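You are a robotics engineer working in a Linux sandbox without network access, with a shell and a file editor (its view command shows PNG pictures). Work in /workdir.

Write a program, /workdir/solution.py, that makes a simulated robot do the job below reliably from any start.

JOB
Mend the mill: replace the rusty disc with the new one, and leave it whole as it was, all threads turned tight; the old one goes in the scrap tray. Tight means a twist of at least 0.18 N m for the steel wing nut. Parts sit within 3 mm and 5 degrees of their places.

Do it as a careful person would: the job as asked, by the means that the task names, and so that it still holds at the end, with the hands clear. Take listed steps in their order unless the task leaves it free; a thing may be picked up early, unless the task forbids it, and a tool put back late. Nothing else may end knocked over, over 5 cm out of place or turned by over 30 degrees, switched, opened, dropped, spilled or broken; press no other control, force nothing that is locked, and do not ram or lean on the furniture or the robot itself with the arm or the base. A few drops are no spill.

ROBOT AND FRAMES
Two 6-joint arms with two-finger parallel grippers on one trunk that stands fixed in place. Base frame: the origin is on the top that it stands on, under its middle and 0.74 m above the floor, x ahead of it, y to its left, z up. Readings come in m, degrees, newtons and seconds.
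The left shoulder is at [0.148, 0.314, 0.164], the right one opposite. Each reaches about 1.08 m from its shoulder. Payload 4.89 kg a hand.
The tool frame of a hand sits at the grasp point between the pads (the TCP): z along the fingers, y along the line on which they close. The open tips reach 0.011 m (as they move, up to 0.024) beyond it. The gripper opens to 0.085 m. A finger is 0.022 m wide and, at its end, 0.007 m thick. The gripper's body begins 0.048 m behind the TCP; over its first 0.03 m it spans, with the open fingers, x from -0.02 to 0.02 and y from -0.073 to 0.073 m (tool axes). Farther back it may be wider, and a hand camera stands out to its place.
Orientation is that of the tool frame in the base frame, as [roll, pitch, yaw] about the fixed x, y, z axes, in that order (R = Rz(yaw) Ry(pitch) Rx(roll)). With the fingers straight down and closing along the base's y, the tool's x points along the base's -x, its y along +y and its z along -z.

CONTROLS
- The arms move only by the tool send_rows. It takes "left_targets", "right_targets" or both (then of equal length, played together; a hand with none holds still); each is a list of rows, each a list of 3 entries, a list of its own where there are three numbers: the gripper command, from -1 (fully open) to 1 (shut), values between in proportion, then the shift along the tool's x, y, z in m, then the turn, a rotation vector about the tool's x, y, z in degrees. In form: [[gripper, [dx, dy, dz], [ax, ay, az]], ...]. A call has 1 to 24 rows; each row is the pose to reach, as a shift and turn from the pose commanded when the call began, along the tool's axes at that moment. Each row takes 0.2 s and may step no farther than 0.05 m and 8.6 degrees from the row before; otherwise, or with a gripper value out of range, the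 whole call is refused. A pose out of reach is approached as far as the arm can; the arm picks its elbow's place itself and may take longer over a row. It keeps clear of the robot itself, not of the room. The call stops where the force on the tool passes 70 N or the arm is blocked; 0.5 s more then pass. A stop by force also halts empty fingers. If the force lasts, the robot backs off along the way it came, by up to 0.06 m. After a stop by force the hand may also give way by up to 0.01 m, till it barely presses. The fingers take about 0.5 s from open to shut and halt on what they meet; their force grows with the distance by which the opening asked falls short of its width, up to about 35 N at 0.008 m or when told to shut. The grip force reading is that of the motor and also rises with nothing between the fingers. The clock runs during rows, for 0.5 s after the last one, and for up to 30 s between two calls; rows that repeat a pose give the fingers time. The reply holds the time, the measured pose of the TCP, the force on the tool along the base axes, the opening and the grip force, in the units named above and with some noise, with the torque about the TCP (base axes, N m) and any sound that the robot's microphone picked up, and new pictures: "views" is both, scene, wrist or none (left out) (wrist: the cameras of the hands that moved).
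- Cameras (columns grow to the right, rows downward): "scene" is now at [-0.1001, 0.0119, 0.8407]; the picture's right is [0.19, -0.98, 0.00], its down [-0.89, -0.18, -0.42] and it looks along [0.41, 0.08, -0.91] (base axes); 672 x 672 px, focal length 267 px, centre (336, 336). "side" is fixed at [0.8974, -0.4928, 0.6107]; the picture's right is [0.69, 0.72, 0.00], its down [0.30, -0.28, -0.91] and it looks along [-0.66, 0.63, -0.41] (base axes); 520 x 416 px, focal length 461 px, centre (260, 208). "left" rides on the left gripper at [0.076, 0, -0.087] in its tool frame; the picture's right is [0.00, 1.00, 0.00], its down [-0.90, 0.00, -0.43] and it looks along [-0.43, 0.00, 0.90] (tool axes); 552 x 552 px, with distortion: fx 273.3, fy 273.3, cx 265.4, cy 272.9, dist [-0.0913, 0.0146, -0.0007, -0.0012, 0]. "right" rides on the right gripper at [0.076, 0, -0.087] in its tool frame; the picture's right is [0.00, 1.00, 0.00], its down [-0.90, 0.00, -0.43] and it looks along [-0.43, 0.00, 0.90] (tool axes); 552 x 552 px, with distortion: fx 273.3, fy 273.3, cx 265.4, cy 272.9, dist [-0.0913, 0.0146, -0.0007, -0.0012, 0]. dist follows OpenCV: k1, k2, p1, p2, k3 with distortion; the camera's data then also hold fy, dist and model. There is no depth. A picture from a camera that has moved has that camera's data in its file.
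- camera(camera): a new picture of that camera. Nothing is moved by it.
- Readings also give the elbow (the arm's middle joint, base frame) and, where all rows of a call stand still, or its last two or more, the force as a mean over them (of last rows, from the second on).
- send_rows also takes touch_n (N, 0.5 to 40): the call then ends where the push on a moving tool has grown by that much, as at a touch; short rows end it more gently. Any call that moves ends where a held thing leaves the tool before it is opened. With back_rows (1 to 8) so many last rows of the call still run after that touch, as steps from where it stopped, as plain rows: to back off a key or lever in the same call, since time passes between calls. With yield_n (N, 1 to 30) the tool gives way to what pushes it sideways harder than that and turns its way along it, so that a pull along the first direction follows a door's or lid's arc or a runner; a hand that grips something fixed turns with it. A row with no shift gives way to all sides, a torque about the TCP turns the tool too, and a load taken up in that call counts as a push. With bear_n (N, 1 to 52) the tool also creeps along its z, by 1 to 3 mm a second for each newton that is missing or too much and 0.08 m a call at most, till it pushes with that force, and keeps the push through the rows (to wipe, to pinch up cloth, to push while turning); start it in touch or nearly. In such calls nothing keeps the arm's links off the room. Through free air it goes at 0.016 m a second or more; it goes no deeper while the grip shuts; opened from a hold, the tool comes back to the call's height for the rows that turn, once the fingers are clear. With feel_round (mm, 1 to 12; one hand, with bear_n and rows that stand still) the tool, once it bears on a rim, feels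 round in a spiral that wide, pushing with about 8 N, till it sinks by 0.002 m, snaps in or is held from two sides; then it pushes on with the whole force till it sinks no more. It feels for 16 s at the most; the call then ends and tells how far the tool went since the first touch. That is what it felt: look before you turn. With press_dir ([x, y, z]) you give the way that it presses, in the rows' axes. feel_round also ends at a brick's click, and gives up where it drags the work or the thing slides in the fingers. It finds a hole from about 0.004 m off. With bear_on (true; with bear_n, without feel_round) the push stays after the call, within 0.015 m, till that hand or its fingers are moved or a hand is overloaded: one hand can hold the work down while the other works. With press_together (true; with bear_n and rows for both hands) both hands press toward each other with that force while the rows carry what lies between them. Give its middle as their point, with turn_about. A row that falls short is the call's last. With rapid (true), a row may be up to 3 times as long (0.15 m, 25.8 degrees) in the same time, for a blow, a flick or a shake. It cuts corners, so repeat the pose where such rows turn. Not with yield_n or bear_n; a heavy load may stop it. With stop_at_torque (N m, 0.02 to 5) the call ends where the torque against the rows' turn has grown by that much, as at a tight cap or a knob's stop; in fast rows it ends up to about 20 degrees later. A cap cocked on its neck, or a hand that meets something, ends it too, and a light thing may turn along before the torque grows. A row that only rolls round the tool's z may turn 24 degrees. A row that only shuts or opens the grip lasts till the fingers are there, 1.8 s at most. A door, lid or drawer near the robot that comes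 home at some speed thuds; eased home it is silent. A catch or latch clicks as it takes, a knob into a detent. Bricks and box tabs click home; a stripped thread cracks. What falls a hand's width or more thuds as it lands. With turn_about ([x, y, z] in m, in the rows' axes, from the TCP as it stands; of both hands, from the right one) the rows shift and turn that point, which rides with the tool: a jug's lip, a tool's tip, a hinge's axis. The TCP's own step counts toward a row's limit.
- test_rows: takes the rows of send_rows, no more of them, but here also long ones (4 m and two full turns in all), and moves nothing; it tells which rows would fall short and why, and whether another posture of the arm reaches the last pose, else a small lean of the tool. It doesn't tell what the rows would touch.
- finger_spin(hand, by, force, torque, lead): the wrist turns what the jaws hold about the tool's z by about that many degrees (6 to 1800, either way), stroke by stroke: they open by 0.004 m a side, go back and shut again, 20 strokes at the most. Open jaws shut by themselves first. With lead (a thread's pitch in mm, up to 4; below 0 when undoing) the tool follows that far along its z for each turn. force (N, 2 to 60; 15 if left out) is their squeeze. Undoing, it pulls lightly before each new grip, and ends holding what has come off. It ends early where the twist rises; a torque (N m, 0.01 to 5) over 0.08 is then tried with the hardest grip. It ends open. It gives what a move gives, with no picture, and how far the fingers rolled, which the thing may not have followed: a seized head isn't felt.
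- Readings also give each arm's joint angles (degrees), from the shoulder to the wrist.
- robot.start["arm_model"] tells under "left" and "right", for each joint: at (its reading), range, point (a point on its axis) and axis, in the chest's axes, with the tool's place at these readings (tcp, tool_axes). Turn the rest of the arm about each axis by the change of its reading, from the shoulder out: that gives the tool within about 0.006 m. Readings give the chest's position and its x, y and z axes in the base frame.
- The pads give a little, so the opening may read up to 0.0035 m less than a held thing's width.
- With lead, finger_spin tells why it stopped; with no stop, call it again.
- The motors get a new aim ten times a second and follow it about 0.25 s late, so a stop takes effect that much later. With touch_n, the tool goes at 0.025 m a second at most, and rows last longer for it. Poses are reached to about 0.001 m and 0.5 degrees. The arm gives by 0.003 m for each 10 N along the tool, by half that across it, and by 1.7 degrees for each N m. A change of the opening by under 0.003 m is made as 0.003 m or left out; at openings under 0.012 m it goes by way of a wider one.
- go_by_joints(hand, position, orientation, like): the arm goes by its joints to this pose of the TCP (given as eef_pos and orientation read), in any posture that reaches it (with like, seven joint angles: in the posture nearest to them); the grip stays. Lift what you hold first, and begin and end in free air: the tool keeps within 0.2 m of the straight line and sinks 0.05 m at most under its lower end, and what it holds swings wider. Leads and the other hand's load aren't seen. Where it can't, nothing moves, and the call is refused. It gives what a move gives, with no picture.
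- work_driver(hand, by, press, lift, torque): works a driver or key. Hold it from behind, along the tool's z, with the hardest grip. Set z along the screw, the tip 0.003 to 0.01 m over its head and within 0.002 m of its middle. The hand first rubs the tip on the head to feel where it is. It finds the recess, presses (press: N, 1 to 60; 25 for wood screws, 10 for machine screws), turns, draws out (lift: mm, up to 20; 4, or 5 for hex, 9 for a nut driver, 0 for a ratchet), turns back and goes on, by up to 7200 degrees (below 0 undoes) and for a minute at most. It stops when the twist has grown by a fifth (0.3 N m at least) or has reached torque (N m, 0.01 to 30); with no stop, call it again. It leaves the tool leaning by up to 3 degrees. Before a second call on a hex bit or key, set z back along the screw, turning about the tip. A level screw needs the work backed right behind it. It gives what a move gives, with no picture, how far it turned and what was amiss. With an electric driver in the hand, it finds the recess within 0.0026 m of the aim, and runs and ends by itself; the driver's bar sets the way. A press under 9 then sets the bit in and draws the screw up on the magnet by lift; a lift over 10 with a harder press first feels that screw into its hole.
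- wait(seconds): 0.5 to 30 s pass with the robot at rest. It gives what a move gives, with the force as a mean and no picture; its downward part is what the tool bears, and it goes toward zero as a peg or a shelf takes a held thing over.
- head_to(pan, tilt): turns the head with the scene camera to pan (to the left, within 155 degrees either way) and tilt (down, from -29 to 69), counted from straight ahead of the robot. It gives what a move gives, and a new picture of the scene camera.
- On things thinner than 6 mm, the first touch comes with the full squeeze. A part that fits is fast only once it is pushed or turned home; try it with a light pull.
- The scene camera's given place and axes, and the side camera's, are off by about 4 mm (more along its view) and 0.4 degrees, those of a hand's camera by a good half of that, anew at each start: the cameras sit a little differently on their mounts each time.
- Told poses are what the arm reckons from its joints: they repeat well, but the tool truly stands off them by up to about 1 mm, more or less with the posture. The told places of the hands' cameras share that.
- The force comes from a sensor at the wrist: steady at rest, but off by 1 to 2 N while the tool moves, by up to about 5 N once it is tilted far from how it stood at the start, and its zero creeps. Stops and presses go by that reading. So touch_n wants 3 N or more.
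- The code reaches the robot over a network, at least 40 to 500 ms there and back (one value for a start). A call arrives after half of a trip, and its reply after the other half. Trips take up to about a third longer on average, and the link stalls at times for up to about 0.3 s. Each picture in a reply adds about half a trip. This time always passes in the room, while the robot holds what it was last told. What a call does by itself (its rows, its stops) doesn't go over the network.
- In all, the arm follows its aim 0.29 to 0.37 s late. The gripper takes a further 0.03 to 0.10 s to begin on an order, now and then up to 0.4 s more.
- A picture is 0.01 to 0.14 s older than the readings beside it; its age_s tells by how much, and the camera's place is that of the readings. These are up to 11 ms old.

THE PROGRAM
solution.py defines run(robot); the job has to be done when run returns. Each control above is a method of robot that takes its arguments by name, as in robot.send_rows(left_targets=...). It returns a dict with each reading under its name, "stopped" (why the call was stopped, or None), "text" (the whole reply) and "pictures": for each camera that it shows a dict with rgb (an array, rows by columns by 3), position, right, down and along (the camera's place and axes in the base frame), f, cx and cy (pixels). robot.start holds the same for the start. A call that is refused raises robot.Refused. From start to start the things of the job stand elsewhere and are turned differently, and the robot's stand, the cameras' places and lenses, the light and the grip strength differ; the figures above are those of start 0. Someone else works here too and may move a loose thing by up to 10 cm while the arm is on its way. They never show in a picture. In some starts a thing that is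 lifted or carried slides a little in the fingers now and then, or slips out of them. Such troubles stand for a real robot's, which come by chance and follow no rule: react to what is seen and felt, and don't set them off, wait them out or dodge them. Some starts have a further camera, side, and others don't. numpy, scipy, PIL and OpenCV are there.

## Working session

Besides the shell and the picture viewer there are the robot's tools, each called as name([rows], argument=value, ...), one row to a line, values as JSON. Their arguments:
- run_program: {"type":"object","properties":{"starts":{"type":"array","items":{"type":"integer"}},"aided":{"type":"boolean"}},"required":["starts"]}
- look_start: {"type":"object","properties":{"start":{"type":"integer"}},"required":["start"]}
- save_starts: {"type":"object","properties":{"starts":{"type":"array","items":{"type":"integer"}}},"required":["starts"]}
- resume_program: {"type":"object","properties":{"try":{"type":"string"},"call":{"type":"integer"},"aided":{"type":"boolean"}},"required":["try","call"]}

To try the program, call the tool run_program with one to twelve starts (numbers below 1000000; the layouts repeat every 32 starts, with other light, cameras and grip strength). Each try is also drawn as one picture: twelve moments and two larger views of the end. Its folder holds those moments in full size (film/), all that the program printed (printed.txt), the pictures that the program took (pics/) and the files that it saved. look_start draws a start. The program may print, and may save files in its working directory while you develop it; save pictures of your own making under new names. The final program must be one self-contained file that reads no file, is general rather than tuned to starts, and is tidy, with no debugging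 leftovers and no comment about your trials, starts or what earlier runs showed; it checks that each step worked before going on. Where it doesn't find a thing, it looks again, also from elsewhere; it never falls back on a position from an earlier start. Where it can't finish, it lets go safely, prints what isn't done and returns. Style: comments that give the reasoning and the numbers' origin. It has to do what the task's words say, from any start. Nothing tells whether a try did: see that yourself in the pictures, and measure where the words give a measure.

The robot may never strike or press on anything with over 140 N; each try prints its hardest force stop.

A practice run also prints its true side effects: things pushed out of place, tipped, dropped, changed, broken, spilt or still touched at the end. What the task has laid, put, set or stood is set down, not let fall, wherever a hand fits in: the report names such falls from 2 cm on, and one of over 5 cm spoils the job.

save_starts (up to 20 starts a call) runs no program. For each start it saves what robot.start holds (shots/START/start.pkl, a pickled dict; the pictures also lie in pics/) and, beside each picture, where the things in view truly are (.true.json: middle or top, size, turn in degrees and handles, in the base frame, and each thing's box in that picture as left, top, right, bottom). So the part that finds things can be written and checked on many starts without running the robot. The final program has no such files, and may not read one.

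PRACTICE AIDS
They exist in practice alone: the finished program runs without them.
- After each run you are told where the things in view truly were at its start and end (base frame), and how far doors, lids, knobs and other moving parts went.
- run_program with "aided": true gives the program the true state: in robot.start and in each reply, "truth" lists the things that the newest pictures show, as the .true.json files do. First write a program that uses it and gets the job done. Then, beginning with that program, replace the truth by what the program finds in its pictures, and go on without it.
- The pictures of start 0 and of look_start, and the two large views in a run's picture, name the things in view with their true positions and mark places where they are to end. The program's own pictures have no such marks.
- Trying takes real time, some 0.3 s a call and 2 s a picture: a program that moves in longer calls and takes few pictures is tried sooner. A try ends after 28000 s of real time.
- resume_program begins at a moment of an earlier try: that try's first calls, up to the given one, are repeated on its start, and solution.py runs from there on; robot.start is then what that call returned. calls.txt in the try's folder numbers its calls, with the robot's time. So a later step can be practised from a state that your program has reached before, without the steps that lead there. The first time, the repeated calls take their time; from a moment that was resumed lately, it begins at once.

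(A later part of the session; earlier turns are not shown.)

```bash
cd /workdir && cat src/1_base.py src/2_arm.py
```

```text
from functools import reduce
from itertools import product

import cv2
import numpy as np
from scipy import ndimage
from scipy.spatial.transform import Rotation

# Lengths are in metres and angles in degrees; a pose is a 4 x 4 matrix.
MM = 0.001
X, Y, Z = np.eye(3)


class Trouble(Exception):
    """A step can't be done; the text says why."""


class Dropped(Trouble):
    """What the hand carried has left it."""


# ---------------------------------------------------------------- geometry

def norm(v):
    return np.sqrt(np.einsum("...i,...i->...", v, v))


def unit(v):
    v = np.asarray(v, float)
    return v / np.maximum(norm(v), 1e-12)[..., None]


def pose(place=(0, 0, 0), axes=np.eye(3)):
    result = np.eye(4)
    result[:3, :3], result[:3, 3] = axes, place
    return result


def shift(x=0.0, y=0.0, z=0.0):
    return pose((x, y, z))


def turn(axis, angle):
    return pose(axes=Rotation.from_rotvec(unit(axis) * np.radians(angle)).as_matrix())


def aimed(place, z, x):
    """The pose whose z is given and whose x is as near as can be to the one given."""
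    z = unit(z)
    x = unit(x - z * np.dot(x, z))
    return pose(place, np.column_stack([x, np.cross(z, x), z]))


def inverse(a):
    return np.linalg.inv(a)


def carry(a, points):
    """Points given in the frame of pose a, in the frame that a is given in."""
    return np.asarray(points, float) @ a[:3, :3].T + a[:3, 3]


def twist(a):
    """The rotation vector of a pose."""
    return np.degrees(Rotation.from_matrix(a[:3, :3]).as_rotvec())


def straight(a, b, step, angle=8.0):
    """Evenly spaced poses on the straight way from a (left out) to b."""
    move, spin = b[:3, 3] - a[:3, 3], twist(inverse(a) @ b)
    count = int(max(1, np.ceil(norm(move) / step), np.ceil(norm(spin) / angle)))
    return [pose(move * t) @ a @ turn(spin, norm(spin) * t) for t in np.arange(1, count + 1) / count]


# A solid is a function that gives the signed distance of points from it.

def capsule(a, b, radius):
    a, way = np.asarray(a, float), np.subtract(b, a)

    def distance(points):
        off = points - a
        part = np.clip(off @ way / max(way @ way, 1e-12), 0, 1)
        return norm(off - part[..., None] * way) - radius
    return distance


def _outside(*beyond):
    """Distance from a body, given how far points lie beyond each of its square-set faces."""
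    return np.sqrt(sum(np.maximum(b, 0) ** 2 for b in beyond)) + np.minimum(reduce(np.maximum, beyond), 0)


def cylinder(a, b, radius):
    middle, axis, half = np.add(a, b) / 2, unit(np.subtract(b, a)), norm(np.subtract(b, a)) / 2

    def distance(points):
        off = points - middle
        along = off @ axis
        return _outside(np.abs(along) - half, norm(off - along[..., None] * axis) - radius)
    return distance


def box(frame, low, high):
    back, middle, half = inverse(frame), np.add(low, high) / 2, np.subtract(high, low) / 2

    def distance(points):
        return _outside(*np.moveaxis(np.abs(carry(back, points) - middle) - half, -1, 0))
    return distance


# ---------------------------------------------------------------- the robot's shape

FULL_WIDTH = 0.085
# The hand camera in the tool frame (data sheet): x is the picture's right, z the view.
CAMERA = aimed((0.076, 0, -0.087), (-0.43, 0, 0.903), Y)
# The controller refuses poses that bring the arm near the rest of the robot or near its own
# limbs; by the post it treats the gripper like a rod 0.1 m thick (all probed with test_rows).
BODY_GAP, OWN_GAP = 0.005, 0.025
GUARD = np.array([(0, 0, z, 0.049) for z in (-0.06, -0.085, -0.11)])


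def tip_reach(width):
    """How far the finger tips stand beyond the TCP: they swing on a parallelogram."""
    return np.interp(width, (0, 0.026, 0.043, 0.064, 0.085), (0.0242, 0.0242, 0.0223, 0.0181, 0.0111))


def gripper_balls(width):
    """Balls (x, y, z, radius in the tool frame) that fill the fingers, links, palm and camera.

    The outline is that of the data sheet, refined with side views of one hand from the other.
    """
    half, tip = width / 2 / MM, tip_reach(width) / MM
    joint, knee = np.array([half + 19, tip - 52]), np.array([53 + half * 0.24, -62 - half * 0.4])
    balls = [(0, 0, -68, 20), (0, 0, -95, 24), (0, 0, -122, 38), (0, 0, -145, 38), (58, 0, -113, 14)]
    for side in (-1, 1):
        balls += [(83, side * 6, -101, 19), (0, side * 26, -80, 20)]
        for x in (-1, 1):
            balls += [(x * 7, side * (half + 3.5), tip - 4, 4.5)]
            balls += [(x * 4.5, side * (half + 6.5), tip - back, 7) for back in (13, 24, 35)]
            balls += [(x * 8, side * y, z, 12) for y, z in (joint, (joint + knee) / 2, knee, (50, -88))]
    return np.array(balls) * MM


def post_solids():
    """The camera post, which is part of the robot: foot, plate, leaning pole and head."""
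    return [cylinder((0, 0, 0), (0, 0, 0.08), 0.05),
            box(pose(), (-0.115, -0.026, 0.08), (0.075, 0.026, 0.10)),
            capsule((0, 0, 0.10), (-0.16, 0, 0.772), 0.015),
            capsule((-0.15, 0, 0.84), (-0.12, 0, 0.84), 0.12)]


class Arm:
    """Kinematics of one arm, for many postures at once.

    Both are the same six-joint arm with three parallel axes, the left one mirrored. Only
    the posture of the start is used (arm ahead, elbow up, wrist not flipped), so that every
    way can be sent as plain rows.
    """

    def __init__(self, start, name):
        model = start["arm_model"][name]
        real = [0, 1, 3, 4, 5, 6]                      # the third entry is no joint
        at = np.array(model["point"])[real] + start["chest position"]
        across = np.array(model["axis"][1])
        self.mirror = np.array([1.0, -np.sign(at[0, 1]), 1.0])
        self.shoulder = at[0]
        self.upper, self.fore = (norm(v - across * (v @ across)) for v in (at[2] - at[1], at[3] - at[2]))
        self.aside = abs((at[4] - at[0]) @ across)
        self.wrist = norm(at[5] - at[4]) / np.sqrt(2)  # the last point lies as far along the tool
        self.tool = norm(np.add(model["tcp"], start["chest position"]) - at[5]) + self.wrist
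        self.limits = np.array(model["range"])[real] + [2, -2]
        self.limits[4] = 14, 166                       # away from the wrist's dead points
        self.limits[2] = 15, 157.5                     # the elbow neither stretched nor folded shut

    def chain(self, joints):
        """Elbow, the three wrist points, the parallel axes' direction and the tool's pose."""
        q = np.radians(np.atleast_2d(joints)).T[..., None]
        ahead, across = np.cos(q[0]) * X + np.sin(q[0]) * Y, np.cos(q[0]) * Y - np.sin(q[0]) * X

        def leaning(angle):
            return np.sin(angle) * ahead + np.cos(angle) * Z
        link = leaning(q[1] + q[2] - q[3] + np.pi / 2)
        z = np.cos(q[4]) * across + np.sin(q[4]) * leaning(q[1] + q[2] - q[3] + np.pi)
        x = -np.cos(q[5]) * link - np.sin(q[5]) * np.cross(z, link)
        elbow = self.upper * leaning(q[1])
        first = elbow + self.fore * leaning(q[1] + q[2])
        second = first + self.aside * across
        third = second + self.wrist * link
        points = [self.shoulder + p * self.mirror for p in (elbow, first, second, third, third + self.tool * z)]
        x, z = x * self.mirror, z * self.mirror
        tool = np.tile(np.eye(4), (len(x), 1, 1))
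        tool[:, :3] = np.stack([x, np.cross(z, x), z, points[4]], -1)
        return points[:4], across * self.mirror, tool

    def tools(self, joints):
        return self.chain(joints)[2]

    def solve(self, poses):
        """Joint angles for tool poses; NaN where there are none within the limits."""
        poses = np.asarray(poses).reshape(-1, 4, 4)
        x, z = poses[:, :3, 0] * self.mirror, poses[:, :3, 2] * self.mirror
        third = (poses[:, :3, 3] - self.shoulder) * self.mirror - self.tool * z
        with np.errstate(invalid="ignore", divide="ignore"):
            q0 = np.arctan2(third[:, 1], third[:, 0]) - np.arcsin(self.aside / norm(third[:, :2]))
            ahead = np.column_stack([np.cos(q0), np.sin(q0), 0 * q0])
            across = np.cross(Z, ahead)
            link = unit(np.cross(z, across))
            second = third - self.wrist * link
            out, up = (second * ahead).sum(1), second[:, 2]
            q2 = np.arccos((out ** 2 + up ** 2 - self.upper ** 2 - self.fore ** 2) / (2 * self.upper * self.fore))
            q1 = np.arctan2(out, up) - np.arctan2(self.fore * np.sin(q2), self.upper + self.fore * np.cos(q2))
            q3 = q1 + q2 + np.pi / 2 - np.arctan2((link * ahead).sum(1), link[:, 2])
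            q4 = np.arccos((z * across).sum(1))
            q5 = np.arctan2(-(x * np.cross(z, link)).sum(1), -(x * link).sum(1))
            middle = self.limits.mean(1)
            joints = (np.degrees(np.column_stack([q0, q1, q2, q3, q4, q5])) - middle + 180) % 360 - 180 + middle
            joints[~((joints >= self.limits[:, 0]) & (joints <= self.limits[:, 1])).all(1)] = np.nan
        return joints

    def limbs(self, joints):
        """Capsules (end, end, radius) round the arm's housings and tubes, shoulder first."""
        (elbow, first, second, third), across, tool = self.chain(joints)
        link, z = unit(third - second), tool[:, :3, 2]
        return [(self.shoulder + 0.04 * across, self.shoulder + 0.155 * across, 0.063),
                (self.shoulder + 0.138 * across, elbow + 0.138 * across, 0.052),
                (elbow + 0.01 * across, elbow + 0.155 * across, 0.063),
                (elbow + 0.007 * across, first + 0.007 * across, 0.042),
                (first - 0.015 * across, second, 0.042),
                (second - 0.02 * link, third, 0.042),
                (third - 0.02 * z, third + 0.085 * z, 0.041)], tool

    def foot(self):
        return capsule(self.shoulder * (1, 1, 0), self.shoulder + 0.01 * Z, 0.07)

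    def solids(self, joints, width):
        """The whole arm as an obstacle for the other one."""
        limbs, tool = self.limbs(joints)
        hand = [(carry(tool[0], (0, -0.045, -0.07)), carry(tool[0], (0, 0.045, -0.07)), 0.04),
                (carry(tool[0], (0, 0, -0.13)), carry(tool[0], (0.083, 0, -0.101)), 0.035),
                (carry(tool[0], (0, -width / 2, 0)), carry(tool[0], (0, width / 2, 0)), 0.03)]
        return [self.foot()] + [capsule(a[0], b[0], r) for a, b, r in limbs] + [capsule(*c) for c in hand]

    def room(self, joints, balls, body, things):
        """The least gap round the arm in each posture; -1 for postures that don't exist.

        balls ride on the tool, body holds the solids of the rest of the robot and things
        those of the room.
        """
        joints = np.atleast_2d(joints)
        gap, real = np.full(len(joints), -1.0), ~np.isnan(joints[:, 0])
        if not real.any():
            return gap
        limbs, tool = self.limbs(joints[real])
        points, radii = [], []
        for (a, b, radius), count in zip(limbs, (3, 11, 4, 11, 5, 5, 5)):
            points.append(a[:, None] + (b - a)[:, None] * np.linspace(0, 1, count)[:, None])
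            radii += [radius] * count
        balls = np.vstack([GUARD, balls])
        points.append(np.einsum("nij,kj->nki", tool[:, :3, :3], balls[:, :3]) + tool[:, None, :3, 3])
        hand = len(radii)
        wrist, guard = hand - 15, slice(hand, hand + len(GUARD))
        points, radii = np.concatenate(points, 1), np.r_[radii, balls[:, 3]]
        to_body, to_things = radii.copy(), radii.copy()
        to_body[:guard.stop] += BODY_GAP
        to_things[guard] = 0
        gaps = [(solid(points) - to_body).min(1) for solid in body]
        gaps += [(solid(points) - to_things).min(1) for solid in things]
        # Against its own limbs: wrist and hand can meet foot and upper arm, the hand the forearm too.
        own = [(self.foot()(points[:, wrist:]) - to_things[wrist:]).min(1)]
        for (a, b, radius), begin in zip(limbs, (wrist, wrist, hand, hand)):
            off, way = points[:, begin:] - a[:, None], (b - a)[:, None]
            part = np.clip((off * way).sum(2) / (way * way).sum(2), 0, 1)
            own.append((norm(off - part[..., None] * way) - to_things[begin:]).min(1) - radius)
        gaps.append(3 * (np.min(own, 0) - OWN_GAP))    # OWN_GAP is a berth already: little more is wanted
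        gap[real] = np.min(gaps, 0)
        return gap


# How far (m) the hand can move for a degree of each joint, roughly: for spacing the checks.
SWEEP = np.radians([0.6, 0.7, 0.55, 0.3, 0.26, 0.1])


def between(a, b, step=0.012):
    """Postures from a (left out) to b."""
    count = int(max(1, np.ceil(norm((b - a) * SWEEP) / step)))
    return a + (b - a) * (np.arange(1, count + 1) / count)[:, None]


def through(corners):
    return np.vstack([corners[:1]] + [between(a, b) for a, b in zip(corners, corners[1:])])


def grow_trees(start, goal, blocked, limits, random):
    """Corners of some free way: two trees of straight joint moves are grown towards each other."""
    def grow(tree, towards):
        index = int(np.argmin(norm((np.array([joints for joints, _ in tree]) - towards) * SWEEP)))
        way = between(tree[index][0], towards)
        bad = blocked(way)
        reach = int(np.argmax(bad)) - 2 if bad.any() else len(way)
        if reach > 0:
            tree.append((way[reach - 1], index))
        return reach > 0, not bad.any()

    def branch(tree):
        way, index = [], len(tree) - 1
        while index is not None:
            joints, index = tree[index]
            way.append(joints)
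        return way

    trees = [(start, None)], [(goal, None)]
    for count in range(300):
        one, other = trees[count % 2], trees[1 - count % 2]
        sample = start + (goal - start) * random.random() + random.normal(size=6) * (10 + count / 6)
        if grow(one, np.clip(sample, *limits.T))[0] and grow(other, one[-1][0])[1]:
            return branch(trees[0])[::-1] + branch(trees[1])[1:]
    return None


def plan(arm, start, goal, room, seed=0):
    """A list of postures from start to goal that keeps clear, or None.

    First tried are ways that rise at both ends and pass the pole on the arm's own side, then a
    search; at last the corners are cut.
    A wide berth is preferred, but near the ends no more is asked than the ends themselves have.
    """
    ends = np.array([start, goal])
    at_ends, random = room(ends) - 0.002, np.random.default_rng(seed)

    def blocked(way):
        near = at_ends + 0.15 * np.maximum(norm((way[:, None] - ends) * SWEEP) - 0.04, 0)
        return room(way) < np.minimum(berth, near.min(1))

    def length(way):
        return norm(np.diff(way, axis=0) * SWEEP).sum()

    def leave(tool, height, aside):
        """Postures that take the tool up, before the pole, and over to the arm's own side of it."""
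        side, poses = np.sign(arm.shoulder[1]), [shift(z=max(height - tool[2, 3], 0.01)) @ tool]
        if aside and side * tool[1, 3] < 0.05:
            poses.append(shift(x=max(0.1 - tool[0, 3], 0)) @ poses[-1])
            poses.append(shift(y=side * 0.08 - tool[1, 3]) @ poses[-1])
        if aside and side * tool[1, 3] < aside:
            poses.append(shift(y=side * aside - poses[-1][1, 3]) @ poses[-1])
        return [joints for joints in arm.solve(poses) if not np.isnan(joints[0])]

    first, last = arm.tools(ends)
    plain = [ends] + [[start, *leave(first, *how), *leave(last, *how)[::-1], goal]
                      for how in product((0.12, 0.2, 0.28, 0.36, 0.45), (0, 0.14, 0.24))]
    found = []
    for berth, search in ((0.03, seed), (0.018, seed), (0.018, True), (0.008, seed), (0.008, True)):
        if search:
            corners = grow_trees(start, goal, blocked, arm.limits, random)
        else:
            corners = next((way for way in plain
                            if not any(blocked(through(way)[::step]).any() for step in (6, 1))), None)
        if corners is None:
            continue
        way = through(corners)
        for _ in range(60 if len(corners) > 2 else 0):
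            i, j = np.sort(random.integers(len(way), size=2))
            cut = between(way[i], way[j])
            if length(np.vstack([way[i], cut])) < 0.98 * length(way[i:j + 1]) and not blocked(cut).any():
                way = np.vstack([way[:i + 1], cut, way[j + 1:]])
        found.append((length(way) - 10 * berth, way))
        if length(way) < 1.6 * length(ends) + 0.6:
            break
    return min(found, key=lambda entry: entry[0])[1] if found else None
```

```bash
cd /workdir && cat src/3_hand.py src/4_world.py
```

```text
# ---------------------------------------------------------------- moving a hand

def thinned(poses, count):
    """At most so many of the poses, the last one among them."""
    return [poses[index] for index in np.unique(np.linspace(len(poses) - 1, 0, count).round().astype(int))]


class Link:
    """The robot, with its newest readings and the solids that stand round it."""

    def __init__(self, robot):
        self.robot, self.latest = robot, robot.start
        self.things = {}                               # name -> list of solids
        self.hands = {name: Hand(self, name) for name in ("left", "right")}

    def call(self, control, **arguments):
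        try:
            self.latest = getattr(self.robot, control)(**arguments)
        except self.robot.Refused as refusal:
            raise Trouble(f"the robot refused a move ({refusal})") from None
        return self.latest


class Hand:
    """One arm with its gripper and camera."""

    def __init__(self, link, name):
        self.link, self.name, self.arm = link, name, Arm(link.latest, name)
        self.aim = self.pose                           # the pose commanded last; rows count from it
        self.opening = FULL_WIDTH                      # the width commanded last
        self.load = None                               # balls round what it holds, in the tool frame
        self.camera = CAMERA

    def reading(self, name):
        return np.array(self.link.latest[f"{self.name}_{name}"], float)

    @property
    def pose(self):
        return pose(self.reading("eef_pos"),
                    Rotation.from_euler("xyz", self.reading("orientation"), degrees=True).as_matrix())

    @property
    def joints(self):
        return np.delete(self.reading("joint angles"), 2)

    @property
    def width(self):
        return float(self.reading("width"))

    @property
    def other(self):
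        return next(hand for hand in self.link.hands.values() if hand is not self)

    def room(self, width=None, load=None, without=()):
        """A function that gives the gap round this arm for postures, as things stand now."""
        balls = gripper_balls(self.width if width is None else width)
        if load is not None:
            balls = np.vstack([balls, load])
        body = post_solids() + self.other.arm.solids(self.other.joints, self.other.width)
        things = [solid for name, solids in self.link.things.items() if name not in without for solid in solids]
        return lambda joints: self.arm.room(joints, balls, body, things)

    def gaps(self, ways, width=None, without=()):
        """The least gap round the arm along each of some ways (equally long lists of poses).

        width is the fingers' opening: one for all poses of a way, or one for each.
        """
        if not len(ways):
            return np.zeros(0)
        joints = self.arm.solve(ways).reshape(len(ways), -1, 6)
        # A joint that would have to unwind by a full turn on the way rules that way out.
        gaps = np.where((np.abs(np.diff(joints, axis=1)) > 90).any((1, 2)), -1.0, 1.0)
        for step, opening in enumerate(np.broadcast_to(width, joints.shape[1])):
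            left = gaps > 0
            gaps[left] = np.minimum(gaps[left], self.room(opening, without=without)(joints[left, step]))
        return gaps

    def best(self, options, way, cost, purpose, **what):
        """The option whose way leaves most room. More than 12 mm counts no extra; cost is in m."""
        gaps = self.gaps([way(*option) for option in options], **what)
        ranked = sorted(np.flatnonzero(gaps > 0), key=lambda index: cost(*options[index]) - min(gaps[index], 0.012))
        for index in ranked[:25]:
            poses = way(*options[index])
            # Ask the controller too, for a way 2 mm nearer to the pole than is planned.
            nearer = [pose(2 * MM * unit(((-0.04, 0, 0) - carry(p, -0.09 * Z)) * (1, 1, 0))) @ p for p in poses]
            lead = self.route(nearer[0], self.room(without=self.link.things))
            if lead is not None and self.allows(thinned(lead, 12) + thinned(nearer, 12)):
                return options[index]
        raise Trouble(f"there is no room to {purpose}")

    def rows(self, poses):
        back, grip = inverse(self.aim), 1 - 2 * self.opening / FULL_WIDTH
        return {f"{self.name}_targets": [[grip, (back @ p)[:3, 3].tolist(), twist(back @ p).tolist()] for p in poses]}

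    def allows(self, poses):
        """Whether the controller, which has a check of its own, would play these poses."""
        try:
            return "fall short" not in self.link.robot.test_rows(**self.rows(thinned(poses, 24)))["text"]
        except self.link.robot.Refused:
            return False

    def send(self, poses, **options):
        """Play the poses as rows. Tells whether a stop that was asked for ended them early."""
        for first in range(0, len(poses), 24):
            part = poses[first:first + 24]
            reply = self.link.call("send_rows", **self.rows(part), **options)
            why = reply["stopped"] or ("a pose was out of reach" if "out of reach" in reply["text"] else "")
            if "row's line" in why:                    # a touch leaves the aim on the way
                way = [p for a, b in zip([self.aim] + part, part) for p in straight(a, b, 0.2 * MM)]
                self.aim = min(way, key=lambda p, at=self.pose: norm(p[:3, 3] - at[:3, 3]))
            else:
                self.aim = self.pose if why else part[-1]
            if self.load is not None and ("left the tool" in why or self.width < 2 * MM):
                self.load = None
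                raise Dropped("a part slipped out of the fingers")
            if any(word in why for word in ("its limit", "blocked", "out of reach")):
                raise Trouble(why)
            if why:
                return True
        return False

    def line(self, goal, step=0.015, **options):
        return self.send(straight(self.aim, goal, step), **options)

    def move(self, by, step=0.015, **options):
        return self.line(pose(by) @ self.aim, step, **options)

    def grip(self, width):
        self.opening = width
        self.send([self.aim])

    def route(self, goal, room, seed=0):
        """Rows along a planned way to a pose, or None."""
        start, end = self.arm.solve([self.aim, goal])
        way = plan(self.arm, self.joints if np.isnan(start[0]) else start, end, room, seed) if room(end)[0] > 0 else None
        if way is None:
            return None
        # The arm lags and so cuts corners: rows are no longer than the gap round it allows.
        way = np.vstack([between(a, b, 2 * MM) for a, b in zip(way, way[1:])])
        tools, stride = self.arm.tools(way), np.clip(room(way), 0.015, 0.042)
        poses, last = [self.aim], way[0]
        for joints, tool, most in zip(way, tools, stride):
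            step = inverse(poses[-1]) @ tool
            if (norm(step[:3, 3]) > most or norm(twist(step)) > 7.0
                    or norm((joints - last) * SWEEP) > 1.5 * most):
                poses.append(tool)
                last = joints
        return poses[1:] + straight(poses[-1], goal, 0.045, 8.4)

    def travel(self, goal, opening=None):
        """Go to a pose through free air; the fingers may change meanwhile."""
        if opening is not None:
            self.opening = opening
        room = self.room(max(self.width, self.opening), self.load)
        for seed in range(4):
            poses = self.route(goal, room, seed)
            if poses is not None and self.allows(poses):
                self.send(poses)
                return self.settle()
        raise Trouble(f"no free way was found for the {self.name} arm")

    def settle(self):
        """In free air, take out what the tool is off its aim, so that errors don't add up."""
        goal, off = self.aim, inverse(self.aim) @ self.pose
        if norm(off[:3, 3]) > 0.8 * MM or norm(twist(off)) > 0.5:
            self.aim = self.pose
            self.line(goal)

    def force(self, goal):
        """Go to a pose close by and give the force on the tool there, as a mean over 0.6 s."""
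        self.send([goal] * 4)
        return self.reading("wrist_force")


# ---------------------------------------------------------------- the mill and its parts
# Sizes were measured in close pictures. The mill's frame lies on the shaft, in the plane where
# the nuts seat: x up, z out of the mill. A part's frame lies in its flat face, z along its bore.

SHAFT_HEIGHT = 0.125
STUD = 0.060                  # the two studs lie this far to either side of the shaft
THREAD = 0.006                # a nut is free after six turns of 1 mm
NUT_OFF = 0.016               # and 3 mm clear of its stud's tip when it is this far out
DISC_HOME = -0.053            # where the disc's face lies when it is home
# The disc leaves the shaft after 31 mm. With the yoke 37 mm back it can be lifted out between
# the sleeves with 3 mm to spare on both sides, and the yoke still hangs on the studs.
DISC_OUT, YOKE_OUT = 0.034, 0.037
TRAY_SIZE, TRAY_FLOOR, TRAY_WALL = np.array([0.144, 0.124]), 0.004, 0.030


def mill_pose(x, y, heading):
    return aimed((x, y, SHAFT_HEIGHT), turn(Z, heading)[:3, 0], Z)


def rods(frame, *rows):
    """Cylinders from rows of (end, end, radius) in mm."""
    return [cylinder(*carry(frame, np.array([a, b]) * MM), radius * MM) for a, b, radius in rows]


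def mill_solids(mill):
    return rods(mill,
                ((80, 0, -144), (116, 0, -144), 55), ((55, 0, -144), (80, 0, -144), 50),    # hopper
                ((30, 0, -144), (55, 0, -144), 36),
                ((0, 0, -210), (0, 0, -79), 32), ((0, 0, -84), (0, 0, -53), 45),            # body, bell
                ((0, -62, -66), (0, 62, -66), 12),                                          # lugs
                ((-125, 0, -121), (0, 0, -121), 26), ((-125, 0, -124), (-110, 0, -124), 64),  # stand
                ((-105, 0, -204), (0, 0, -204), 14), ((-95, 0, -302), (-95, 0, -204), 17))  # crank


def yoke_solids(mill, slide):
    yoke = mill @ shift(z=slide)
    sleeves = [((0, v, -59), (0, v, 0), 7.8) for v in (-60, 60)]
    studs = [((0, v, -59), (0, v, 13), 2.5) for v in (-60, 60)]
    return (rods(yoke, *sleeves, ((0, 0, -11), (0, 0, 26), 12)) + rods(mill, *studs)
            + [box(yoke, np.array([-7, -60, -8]) * MM, np.array([7, 60, 0]) * MM)])


def tray_solids(tray):
    """Its four walls, thickened by what its place may be off."""
    walls = []
    for axis in (0, 1):
        for side in (-1, 1):
            low, high = np.r_[-TRAY_SIZE / 2 - 0.008, 0], np.r_[TRAY_SIZE / 2 + 0.008, TRAY_WALL + 0.002]
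            low[axis], high[axis] = np.sort(side * (TRAY_SIZE[axis] / 2 + np.array([-0.004, 0.008])))
            walls.append(box(tray, low, high))
    return walls


def ring(radius, height, size, count):
    angles = np.arange(count) * 2 * np.pi / count
    return [(radius * np.cos(a), radius * np.sin(a), height, size) for a in angles]


class Kind:
    """The shape of a part and where the fingers take it (given in mm)."""

    def __init__(self, radius, steps, balls, gauge, pad_height, pad_depth, opening):
        self.radius, self.gauge, self.opening = radius * MM, gauge * MM, opening * MM
        self.steps, self.balls = steps, np.array(balls) * MM
        self.pad_height, self.pad_depth = pad_height * MM, pad_depth * MM

    def solids(self, frame):
        return rods(frame, *[((0, 0, low), (0, 0, high), radius) for low, high, radius in self.steps])

    def load(self, hold):
        """Its balls in the frame of a tool that holds it so."""
        return np.column_stack([carry(inverse(hold), self.balls[:, :3]), self.balls[:, 3]])


def side_hold(tilt, height, depth):
    """The tool in a part's frame: coming from +x, tilted from the bore's axis by so much, with
    the camera towards the part's face and the finger tips reaching past the axis by depth."""
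    lean = turn(Y, tilt)[:3, :3]
    along = -lean[:, 2]
    return aimed(Z * height + along * (depth - tip_reach(0)), along, lean[:, 0])


# The nut is pinched flat by both wings, above its hub; the disc by its hub.
NUT = Kind(18, [(0, 20, 18)], [(0, 0, 7, 7), (10, 0, 13, 7), (-10, 0, 13, 7)], 4.5, 22.5, 17, 32)
DISC = Kind(42, [(0, 10, 42), (10, 42, 14)], ring(37, 5, 5.5, 20) + ring(22, 6, 6, 8) + [(0, 0, 29, 14)],
            27.5, 26.5, 13, 40)
```

```bash
cd /workdir && cat src/6_job.py
```

```text
# ---------------------------------------------------------------- the job
# The camera post stands right before the mill, so no hand can face a nut squarely. A hand
# from above turns it like a pawl instead: one open finger pushes the upper wing over, the other
# pushes it down and round, half a turn for each loop. The points (mm from the stud: the second
# finger's inner face across, the tips up) come from a plane contact model and leave 3 mm of
# play all round; the third number is how far from upright the wing has been pushed by then.
PAWL_WIDTH = 0.034
STROKES = ([(-10.5, -14, -25), (-15, 0, -25), (-18, 5, -25), (-21, 9, -25), (-25, 10, -20),
            (-33, 12, 15), (-42, 10, 48), (-48, 7, 68), (-50, 8, 70)],
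           [(-46, 11, 70), (-28, 13.5, 70), (-10, 14.5, 70), (-7, 11, 70), (-11, 2, 92),
            (-10.5, -10, 140), (-9, -17, 155)])
FIRST_FREE = (3, 2)           # the point of each stroke that can be reached straight from above
TIGHT = 0.30                  # N m: well over the 0.18 asked, as the reading is good to 0.05


def backed(tool, by):
    return tool @ shift(z=-by)


def raised(tool, by):
    return shift(z=by) @ tool


class Job:
    def __init__(self, robot):
        self.link = Link(robot)
        self.things = self.link.things
        self.eyes = Eyes(self.link)
        self.hand = self.mill = None
        self.holds = {}                                # part -> the tool's pose in its frame
        self.seats = {}                                # part -> its frame where it came off the mill
        self.spots = {}                                # part -> its frame where it was stood
        self.slide = 0.0                               # how far the yoke is out

    def on_mill(self, side, out, lean=0):
        return self.mill @ shift(0, side * STUD, out) @ turn(Z, lean)

    @property
    def outward(self):
        return self.mill[:3, 2]

    # ---- getting ready

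    def prepare(self):
        self.hand = self.eyes.survey()
        self.mill = self.eyes.mill
        self.things["mill"], self.things["yoke"] = mill_solids(self.mill), yoke_solids(self.mill, 0)
        self.things["rusty disc"] = DISC.solids(self.on_mill(0, DISC_HOME))
        for side in (-1, 1):
            self.things[f"nut {side}"] = NUT.solids(self.on_mill(side, 0))

    # ---- holding things

    def reach(self, tool, opening, name, by=0.04):
        """Bring the open fingers round a part, along their length."""
        hand = self.hand
        hand.travel(backed(tool, by), opening)
        if hand.line(tool, 0.01, touch_n=8):
            hand.line(backed(tool, by))
            raise Trouble(f"the fingers met something on their way to the {name}")

    def clasp(self, gauge, name):
        """Shut the fingers on something that thick, and let the arm follow it sideways."""
        hand = self.hand
        hand.grip(0)
        if abs(hand.width - gauge) > 0.002 + gauge / 10:
            raise Trouble(f"the fingers missed the {name}")
        hand.line(hand.aim @ shift(y=(inverse(hand.aim) @ hand.pose)[1, 3]))

    def lower(self, tool, name):
        """Set what is held down until it is felt to stand; tool is where that is expected."""
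        hand = self.hand
        if not (hand.line(raised(tool, 0.005), 3 * MM, touch_n=5) or hand.line(raised(tool, -0.015), 0.8 * MM, touch_n=3.5)):
            raise Trouble(f"the {name} wasn't felt to stand")

    def let_go(self, opening):
        self.hand.load = None
        self.hand.grip(opening)

    def free_spots(self, kind):
        """Frames on the bare table close to its front edge, x towards the edge.

        With a part upright in the side hold the camera is below the table's top, so it has
        to hang beyond the edge, which allows 90 mm at most.
        """
        edge, solids = self.eyes.edge, [s for name, group in self.things.items() if name != "room" for s in group]
        solids += post_solids() + [hand.arm.foot() for hand in self.link.hands.values()]
        spots = [edge @ shift(-inset, along, 0) for inset in (0.09, 0.075, 0.06) for along in np.arange(-0.5, 0.51, 0.02)]
        places = np.array([spot[:3, 3] for spot in spots]) + Z * 0.01
        gaps = np.min([solid(places) for solid in solids], 0)
        return [spot @ turn(Z, yaw) for spot, gap in zip(spots, gaps) if gap > kind.radius + 0.025
                for yaw in (0, -15, 15, -30, 30)]

    def spot_cost(self, spot):
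        """Spots are filled from the robot's middle outwards, and as far from the edge as can be."""
        return 0.03 * abs(spot[1, 3]) + 0.1 * (inverse(self.eyes.edge) @ spot)[0, 3]

    def stand(self, name, kind, hold, spot):
        """Carry a part to a spot and leave it standing there."""
        hand, tool = self.hand, spot @ hold
        hand.travel(raised(tool, 0.03))
        self.lower(tool, name)
        self.spots[name] = hand.aim @ inverse(hold)
        self.let_go(kind.opening)
        hand.line(backed(hand.aim, 0.045))
        self.things[name] = kind.solids(spot)

    def take(self, name, kind):
        """Take a part from the spot where it was stood, in its side hold."""
        hand, hold = self.hand, self.holds[name]
        now = self.eyes.find(name, self.spots[name])
        if now is not None and norm(now[:3, 3] - self.spots[name][:3, 3]) > 0.005 and kind is DISC:
            self.fetch(name, kind, now)
        self.reach(self.spots[name] @ hold, kind.opening, name, 0.045)
        self.clasp(kind.gauge, name)
        del self.things[name]
        hand.load = kind.load(hold)
        hand.move(Z * 0.03, 0.01)

    def push_on(self, home, name):
        """Push what is held onto its stud or shaft, until the tool is at home."""
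        hand = self.hand

        def short():
            return (hand.pose[:3, 3] - home[:3, 3]) @ self.outward
        hand.line(pose(-0.004 * self.outward) @ home, 1.5 * MM, touch_n=6)
        if short() > 0.003:
            hand.send([hand.aim] * 3, bear_n=8, feel_round=4, press_dir=(-self.outward @ hand.aim[:3, :3]).tolist())
        if short() > 0.003:
            raise Trouble(f"the {name} didn't go on")

    # ---- the nuts

    def pawl(self, side, way, lean, out, points):
        """Tool poses for points of the strokes; way is 1 to undo, and the nut is so far out."""
        frame = self.on_mill(side, out, lean)
        tool = side_hold(90, 0.0215, tip_reach(0) - tip_reach(PAWL_WIDTH))
        return [frame @ shift(up * MM, -way * (across * MM + PAWL_WIDTH / 2), 0) @ tool for across, up, _ in points]

    def pawl_lean(self, side, way):
        """The lean about the stud that keeps the loop best clear of knob and post."""
        def poses(lean):
            loop = [p for out in (0, THREAD) for p in self.pawl(side, way, lean, out, STROKES[0] + STROKES[1])]
            return loop + [backed(loop[-1], 0.06)]
        return self.hand.best([(lean,) for lean in range(-30, 31, 5)], poses, lambda lean: abs(lean) * 0.0001,
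                              "turn a nut", width=PAWL_WIDTH, without=[f"nut {side}"])[0]

    def enter_pawl(self, side, way, lean, out, wings):
        """Lower the fingers beside wings that stand at that angle; tells which stroke is next."""
        stroke = int((way * (wings - lean) + 30) % 180 > 100)
        entry = self.pawl(side, way, lean, out, STROKES[stroke])[FIRST_FREE[stroke]]
        self.reach(entry, PAWL_WIDTH, "nut", 0.03)
        return stroke

    def undo_nut(self, side):
        hand, name = self.hand, f"nut {side}"

        def poses(tilt, lean, depth):
            hold = side_hold(tilt, NUT.pad_height, depth)
            on, off = (self.on_mill(side, out, lean) @ hold for out in (THREAD, NUT_OFF))
            return [backed(on, 0.04), on, off, backed(off, 0.04)]
        options = list(product((75, 79, 83), range(-45, 46, 5), (0.017, 0.012, 0.007)))
        tilt, slant, depth = hand.best(options, poses,
                                       lambda tilt, lean, depth: abs(lean) * 0.00008 + tilt * 0.0004 - depth * 0.4,
                                       "take a nut off", width=[NUT.opening] * 2 + [NUT.gauge] * 2, without=[name])
        lean = self.pawl_lean(side, 1)
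        stroke = self.enter_pawl(side, 1, lean, 0, 0)
        points = STROKES[stroke][FIRST_FREE[stroke]:] + STROKES[1 - stroke]
        if hand.send(self.pawl(side, 1, lean, 0, points), touch_n=25):
            raise Trouble("a nut doesn't turn")
        loop = STROKES[stroke] + STROKES[1 - stroke]
        rows = [p for count in range(1, 13) for p in self.pawl(side, 1, lean, min(count * 0.0005, THREAD), loop)]
        # The last loop leaves the wings just short of the pinch, which so turns the nut on, not back.
        angles = [angle + 180 * (stroke and index >= len(STROKES[1])) for index, (_, _, angle) in enumerate(loop)]
        end = angles[0] + (slant - lean - 10 - angles[0]) % 180
        points = [point for point, angle in zip(loop, angles) if angle <= end]
        points.append([np.interp(end, angles, values) for values in zip(*loop)])
        hand.send(rows + self.pawl(side, 1, lean, THREAD, points))
        hand.line(backed(hand.aim, 0.045))

        hold = self.holds[name] = side_hold(tilt, NUT.pad_height, depth)
        self.reach(self.on_mill(side, THREAD, slant) @ hold, NUT.opening, "nut")
        self.clasp(NUT.gauge, "nut")
        self.seats[name] = hand.aim @ inverse(hold)
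        del self.things[name]
        hand.load = NUT.load(hold)
        if hand.move(self.outward * (NUT_OFF - THREAD), 3 * MM, touch_n=10):
            raise Trouble("a nut is still on its thread")
        hand.line(backed(hand.aim, 0.04))
        spot, = hand.best([(spot,) for spot in self.free_spots(NUT)],
                          lambda spot: [raised(spot @ hold, 0.03), spot @ hold, backed(spot @ hold, 0.045)],
                          self.spot_cost, "stand a nut", width=NUT.opening)
        self.stand(name, NUT, hold, spot)

    def fit_nut(self, side):
        hand, name = self.hand, f"nut {side}"
        self.take(name, NUT)
        # It was pinched while it hung on the stud, half of its 2 mm of play too low.
        home = raised(self.seats[name] @ self.holds[name], 0.0007)
        before = pose(self.outward * (NUT_OFF - THREAD)) @ home
        hand.travel(backed(before, 0.04))
        self.eyes.shoot(hand, 'held nut')
        hand.line(before)
        self.push_on(home, "nut")
        self.let_go(PAWL_WIDTH)
        hand.line(backed(hand.aim, 0.04))
        self.things[name] = NUT.solids(self.on_mill(side, THREAD))

    def press_wing(self, nut, stroke, rows, rest):
        """Creep on along a stroke until the nut is tight; False if the stroke ends first.

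        The twist is the force at the wrist times its lever, which ends at the pushing finger's
        edge. The arm gives by a centimetre meanwhile, so it is steered back onto the way.
        """
        hand, torque = self.hand, 0.0
        way = np.array([p[:3, 3] for a, b in zip(rows, rows[1:]) for p in straight(a, b, 0.3 * MM)])
        for _ in range(40):
            at = int(np.argmin(norm(way - hand.pose[:3, 3])))
            if at >= len(way) - 4:
                return False
            ahead = unit(way[at + 4] - way[at])
            step = ahead * np.interp(torque, (0, TIGHT), (2.5 * MM, 0.8 * MM)) + 0.8 * (way[at] - hand.pose[:3, 3])
            force = (hand.force(pose(step) @ hand.aim) - rest) @ nut[:3, :3]
            edge = carry(inverse(nut), hand.pose[:3, 3]) + (-tip_reach(PAWL_WIDTH), (0.5 - stroke) * PAWL_WIDTH, 0)
            torque = np.cross(edge, force)[2]
            log('      twist %.3f'%torque,stroke,edge*1e3,force,hand.reading('ft_torque')*100)
            if torque > TIGHT or norm(force) > 50:
                break
        hand.line(pose(hand.pose[:3, 3] - 0.002 * ahead, hand.aim[:3, :3]))
        if torque < TIGHT:
            hand.line(backed(hand.aim, 0.045))
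            raise Trouble("a nut jams")
        return True

    def tighten_nut(self, side):
        hand, name = self.hand, f"nut {side}"
        lean = self.pawl_lean(side, -1)
        first = self.enter_pawl(side, -1, lean, THREAD, twist(inverse(self.mill) @ self.seats[name])[2])
        rest = hand.force(hand.aim)
        # 24 strokes run the nut down its thread; a few more allow for a late start of the thread.
        for count in range(32):
            stroke = (first + count) % 2
            points = STROKES[stroke][0 if count else FIRST_FREE[stroke]:]
            rows = self.pawl(side, -1, lean, max(THREAD - count * 0.00025, 0), points)
            if hand.send(rows, touch_n=10) and self.press_wing(self.on_mill(side, 0, lean), stroke, rows, rest):
                log('   tight at stroke',count)
                hand.line(backed(hand.aim, 0.045))
                if count < 18:
                    raise Trouble("a nut jams before it is down")
                self.things[name] = NUT.solids(self.on_mill(side, 0))
                return
        hand.line(backed(hand.aim, 0.045))
        raise Trouble("a nut doesn't come tight")

    # ---- the yoke and the discs

    def slide_yoke(self, goal):
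        """Slide the yoke along its studs by a sleeve, between the bar and the disc."""
        hand = self.hand

        def tool(side, tilt, lean, slide):
            return self.on_mill(side, slide, lean) @ side_hold(tilt, -0.024, 0.011)

        def poses(*grasp):
            return [backed(tool(*grasp, self.slide), 0.04), tool(*grasp, self.slide),
                    tool(*grasp, goal), backed(tool(*grasp, goal), 0.04)]
        grasp = hand.best([(side, tilt, lean) for side in (-1, 1) for tilt in (75, 85) for lean in (-15, 0, 15)],
                          poses, lambda side, tilt, lean: abs(lean) * 0.0002 + (85 - tilt) * 0.0001,
                          "slide the yoke", width=0.03, without=["yoke"])
        self.reach(tool(*grasp, self.slide), 0.03, "yoke")
        self.clasp(0.0155, "yoke")
        start, beyond = hand.pose[:3, 3], 0.003 if goal == 0 else 0
        hand.move(self.outward * (goal - beyond - self.slide), 3 * MM, touch_n=10)
        self.slide += (hand.pose[:3, 3] - start) @ self.outward
        self.things["yoke"] = yoke_solids(self.mill, self.slide)
        self.let_go(0.03)
        hand.line(backed(hand.aim, 0.04))
        if abs(self.slide - goal) > 0.0025:
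            raise Trouble("the yoke sticks on its studs")

    def draw_disc(self):
        hand = self.hand
        self.eyes.find_tray()

        def poses(tilt, lean, depth):
            hold = side_hold(tilt, DISC.pad_height, depth)
            home, off = (self.on_mill(0, DISC_HOME + out, lean) @ hold for out in (0, DISC_OUT))
            return [backed(home, 0.04), home, off, raised(off, 0.03), raised(off, 0.06)]
        options = list(product(range(66, 79, 2), range(-24, 25, 4), (0.013, 0.009)))
        tilt, lean, depth = hand.best(options, poses,
                                      lambda tilt, lean, depth: abs(lean) * 0.0001 + tilt * 0.0002 - depth * 0.4,
                                      "draw the disc", width=[DISC.opening] * 2 + [DISC.gauge] * 3, without=["rusty disc"])
        hold = self.holds["new disc"] = side_hold(tilt, DISC.pad_height, depth)
        self.reach(self.on_mill(0, DISC_HOME, lean) @ hold, DISC.opening, "rusty disc")
        self.clasp(DISC.gauge, "rusty disc")
        self.seats["new disc"] = hand.aim @ inverse(hold)
        del self.things["rusty disc"]
        hand.load = DISC.load(hold)
        self.eyes.shoot(hand, 'held rusty')
        if hand.move(self.outward * DISC_OUT, 4 * MM, touch_n=15) or hand.move(Z * 0.06, 5 * MM, touch_n=10):
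            raise Trouble("the rusty disc doesn't come free")

    def scrap_disc(self):
        """Lay the rusty disc in the tray: rim first, as the camera keeps it from lying flat."""
        hand, hold = self.hand, self.holds["new disc"]
        tray = self.eyes.tray

        def tool(yaw, tip):
            rim = tray @ shift(z=TRAY_FLOOR) @ turn(Z, yaw) @ shift(x=-DISC.radius)
            return rim @ turn(Y, -tip) @ shift(x=DISC.radius) @ hold

        def poses(*how):
            return [raised(tool(*how), 0.04), tool(*how), backed(tool(*how), 0.05)]
        how = hand.best([(yaw, tip) for yaw in range(0, 360, 10) for tip in range(5, 31, 5)], poses,
                        lambda yaw, tip: tip * 0.0006, "reach into the tray", width=DISC.opening)
        hand.travel(poses(*how)[0])
        self.lower(tool(*how), "rusty disc")
        self.let_go(DISC.opening)
        hand.line(backed(hand.aim, 0.05))
        self.things["rusty disc"] = DISC.solids(tray @ shift(z=TRAY_FLOOR))
        self.eyes.find_tray()

    def fetch(self, name, kind, place=None):
        """Move a part from where it stands to a spot where the side hold can take it."""
        hand, place = self.hand, self.eyes.find(name) if place is None else place
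        self.things[name] = kind.solids(place)
        final = self.holds.get(name, side_hold(78, kind.pad_height, kind.pad_depth))

        def top_hold(tilt, flip):
            return side_hold(tilt, 0.03, 0.014) @ turn(Z, flip)

        def poses(yaw, *how):
            tool = place @ turn(Z, yaw) @ top_hold(*how)
            return [backed(tool, 0.05), tool, raised(tool, 0.02)]
        yaw, *how = hand.best([(yaw, tilt, flip) for yaw in range(0, 360, 15) for tilt in (0, 15, 30, 45) for flip in (0, 180)],
                              poses, lambda yaw, tilt, flip: tilt * 0.0002, f"pick up the {name}", width=0.055, without=[name])
        hold = top_hold(*how)
        self.reach(poses(yaw, *how)[1], 0.055, name, 0.05)
        self.clasp(kind.gauge, name)
        del self.things[name]
        hand.load = kind.load(hold)
        hand.move(Z * 0.02, 0.01)

        # Each pinch centres the hub one way; set crosswise, the two centre it both ways.
        def both(spot, cross):
            first, second = spot @ turn(Z, cross) @ hold, spot @ final
            return [raised(first, 0.03), first, backed(first, 0.045)], [backed(second, 0.045), second, raised(second, 0.03)]
        options = [(spot, cross) for spot in self.free_spots(kind) for cross in (-90, 90)]
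        fine = hand.gaps([both(*option)[0] for option in options], width=kind.opening) > 0.004
        spot, cross = hand.best([o for o, ok in zip(options, fine) if ok], lambda *o: both(*o)[1],
                                lambda spot, cross: self.spot_cost(spot), f"stand the {name}", width=kind.opening)
        self.stand(name, kind, turn(Z, cross) @ hold, spot)
        self.spots[name] = spot

    def fit_disc(self):
        hand = self.hand
        self.take("new disc", DISC)
        home = self.seats["new disc"] @ self.holds["new disc"]
        before = pose(self.outward * DISC_OUT) @ home
        hand.travel(raised(before, 0.06))
        self.eyes.shoot(hand, 'held new')
        if hand.line(before, 5 * MM, touch_n=6):
            raise Trouble("the new disc doesn't go in before the shaft")
        self.push_on(home, "new disc")
        self.let_go(DISC.opening)
        hand.line(backed(hand.aim, 0.04))
        self.things["new disc"] = DISC.solids(self.on_mill(0, DISC_HOME))

    def fetch_twice(self):
        for _ in range(3):
            try:
                return self.fetch("new disc", DISC)
            except Trouble as e:
                log('AGAIN', e)
                self.let_go(0.06)
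                self.hand.line(backed(self.hand.aim, 0.05))

    def steps(self):
        return [("prepare", self.prepare), ("fetch", self.fetch_twice),
                ("undo 1", lambda: self.undo_nut(1)), ("undo -1", lambda: self.undo_nut(-1)),
                ("yoke out", lambda: self.slide_yoke(YOKE_OUT)),
                ("draw", self.draw_disc), ("scrap", self.scrap_disc),
                ("fit disc", self.fit_disc),
                ("yoke in", lambda: self.slide_yoke(0)),
                ("fit 1", lambda: self.fit_nut(1)), ("tighten 1", lambda: self.tighten_nut(1)),
                ("fit -1", lambda: self.fit_nut(-1)), ("tighten -1", lambda: self.tighten_nut(-1))]
```

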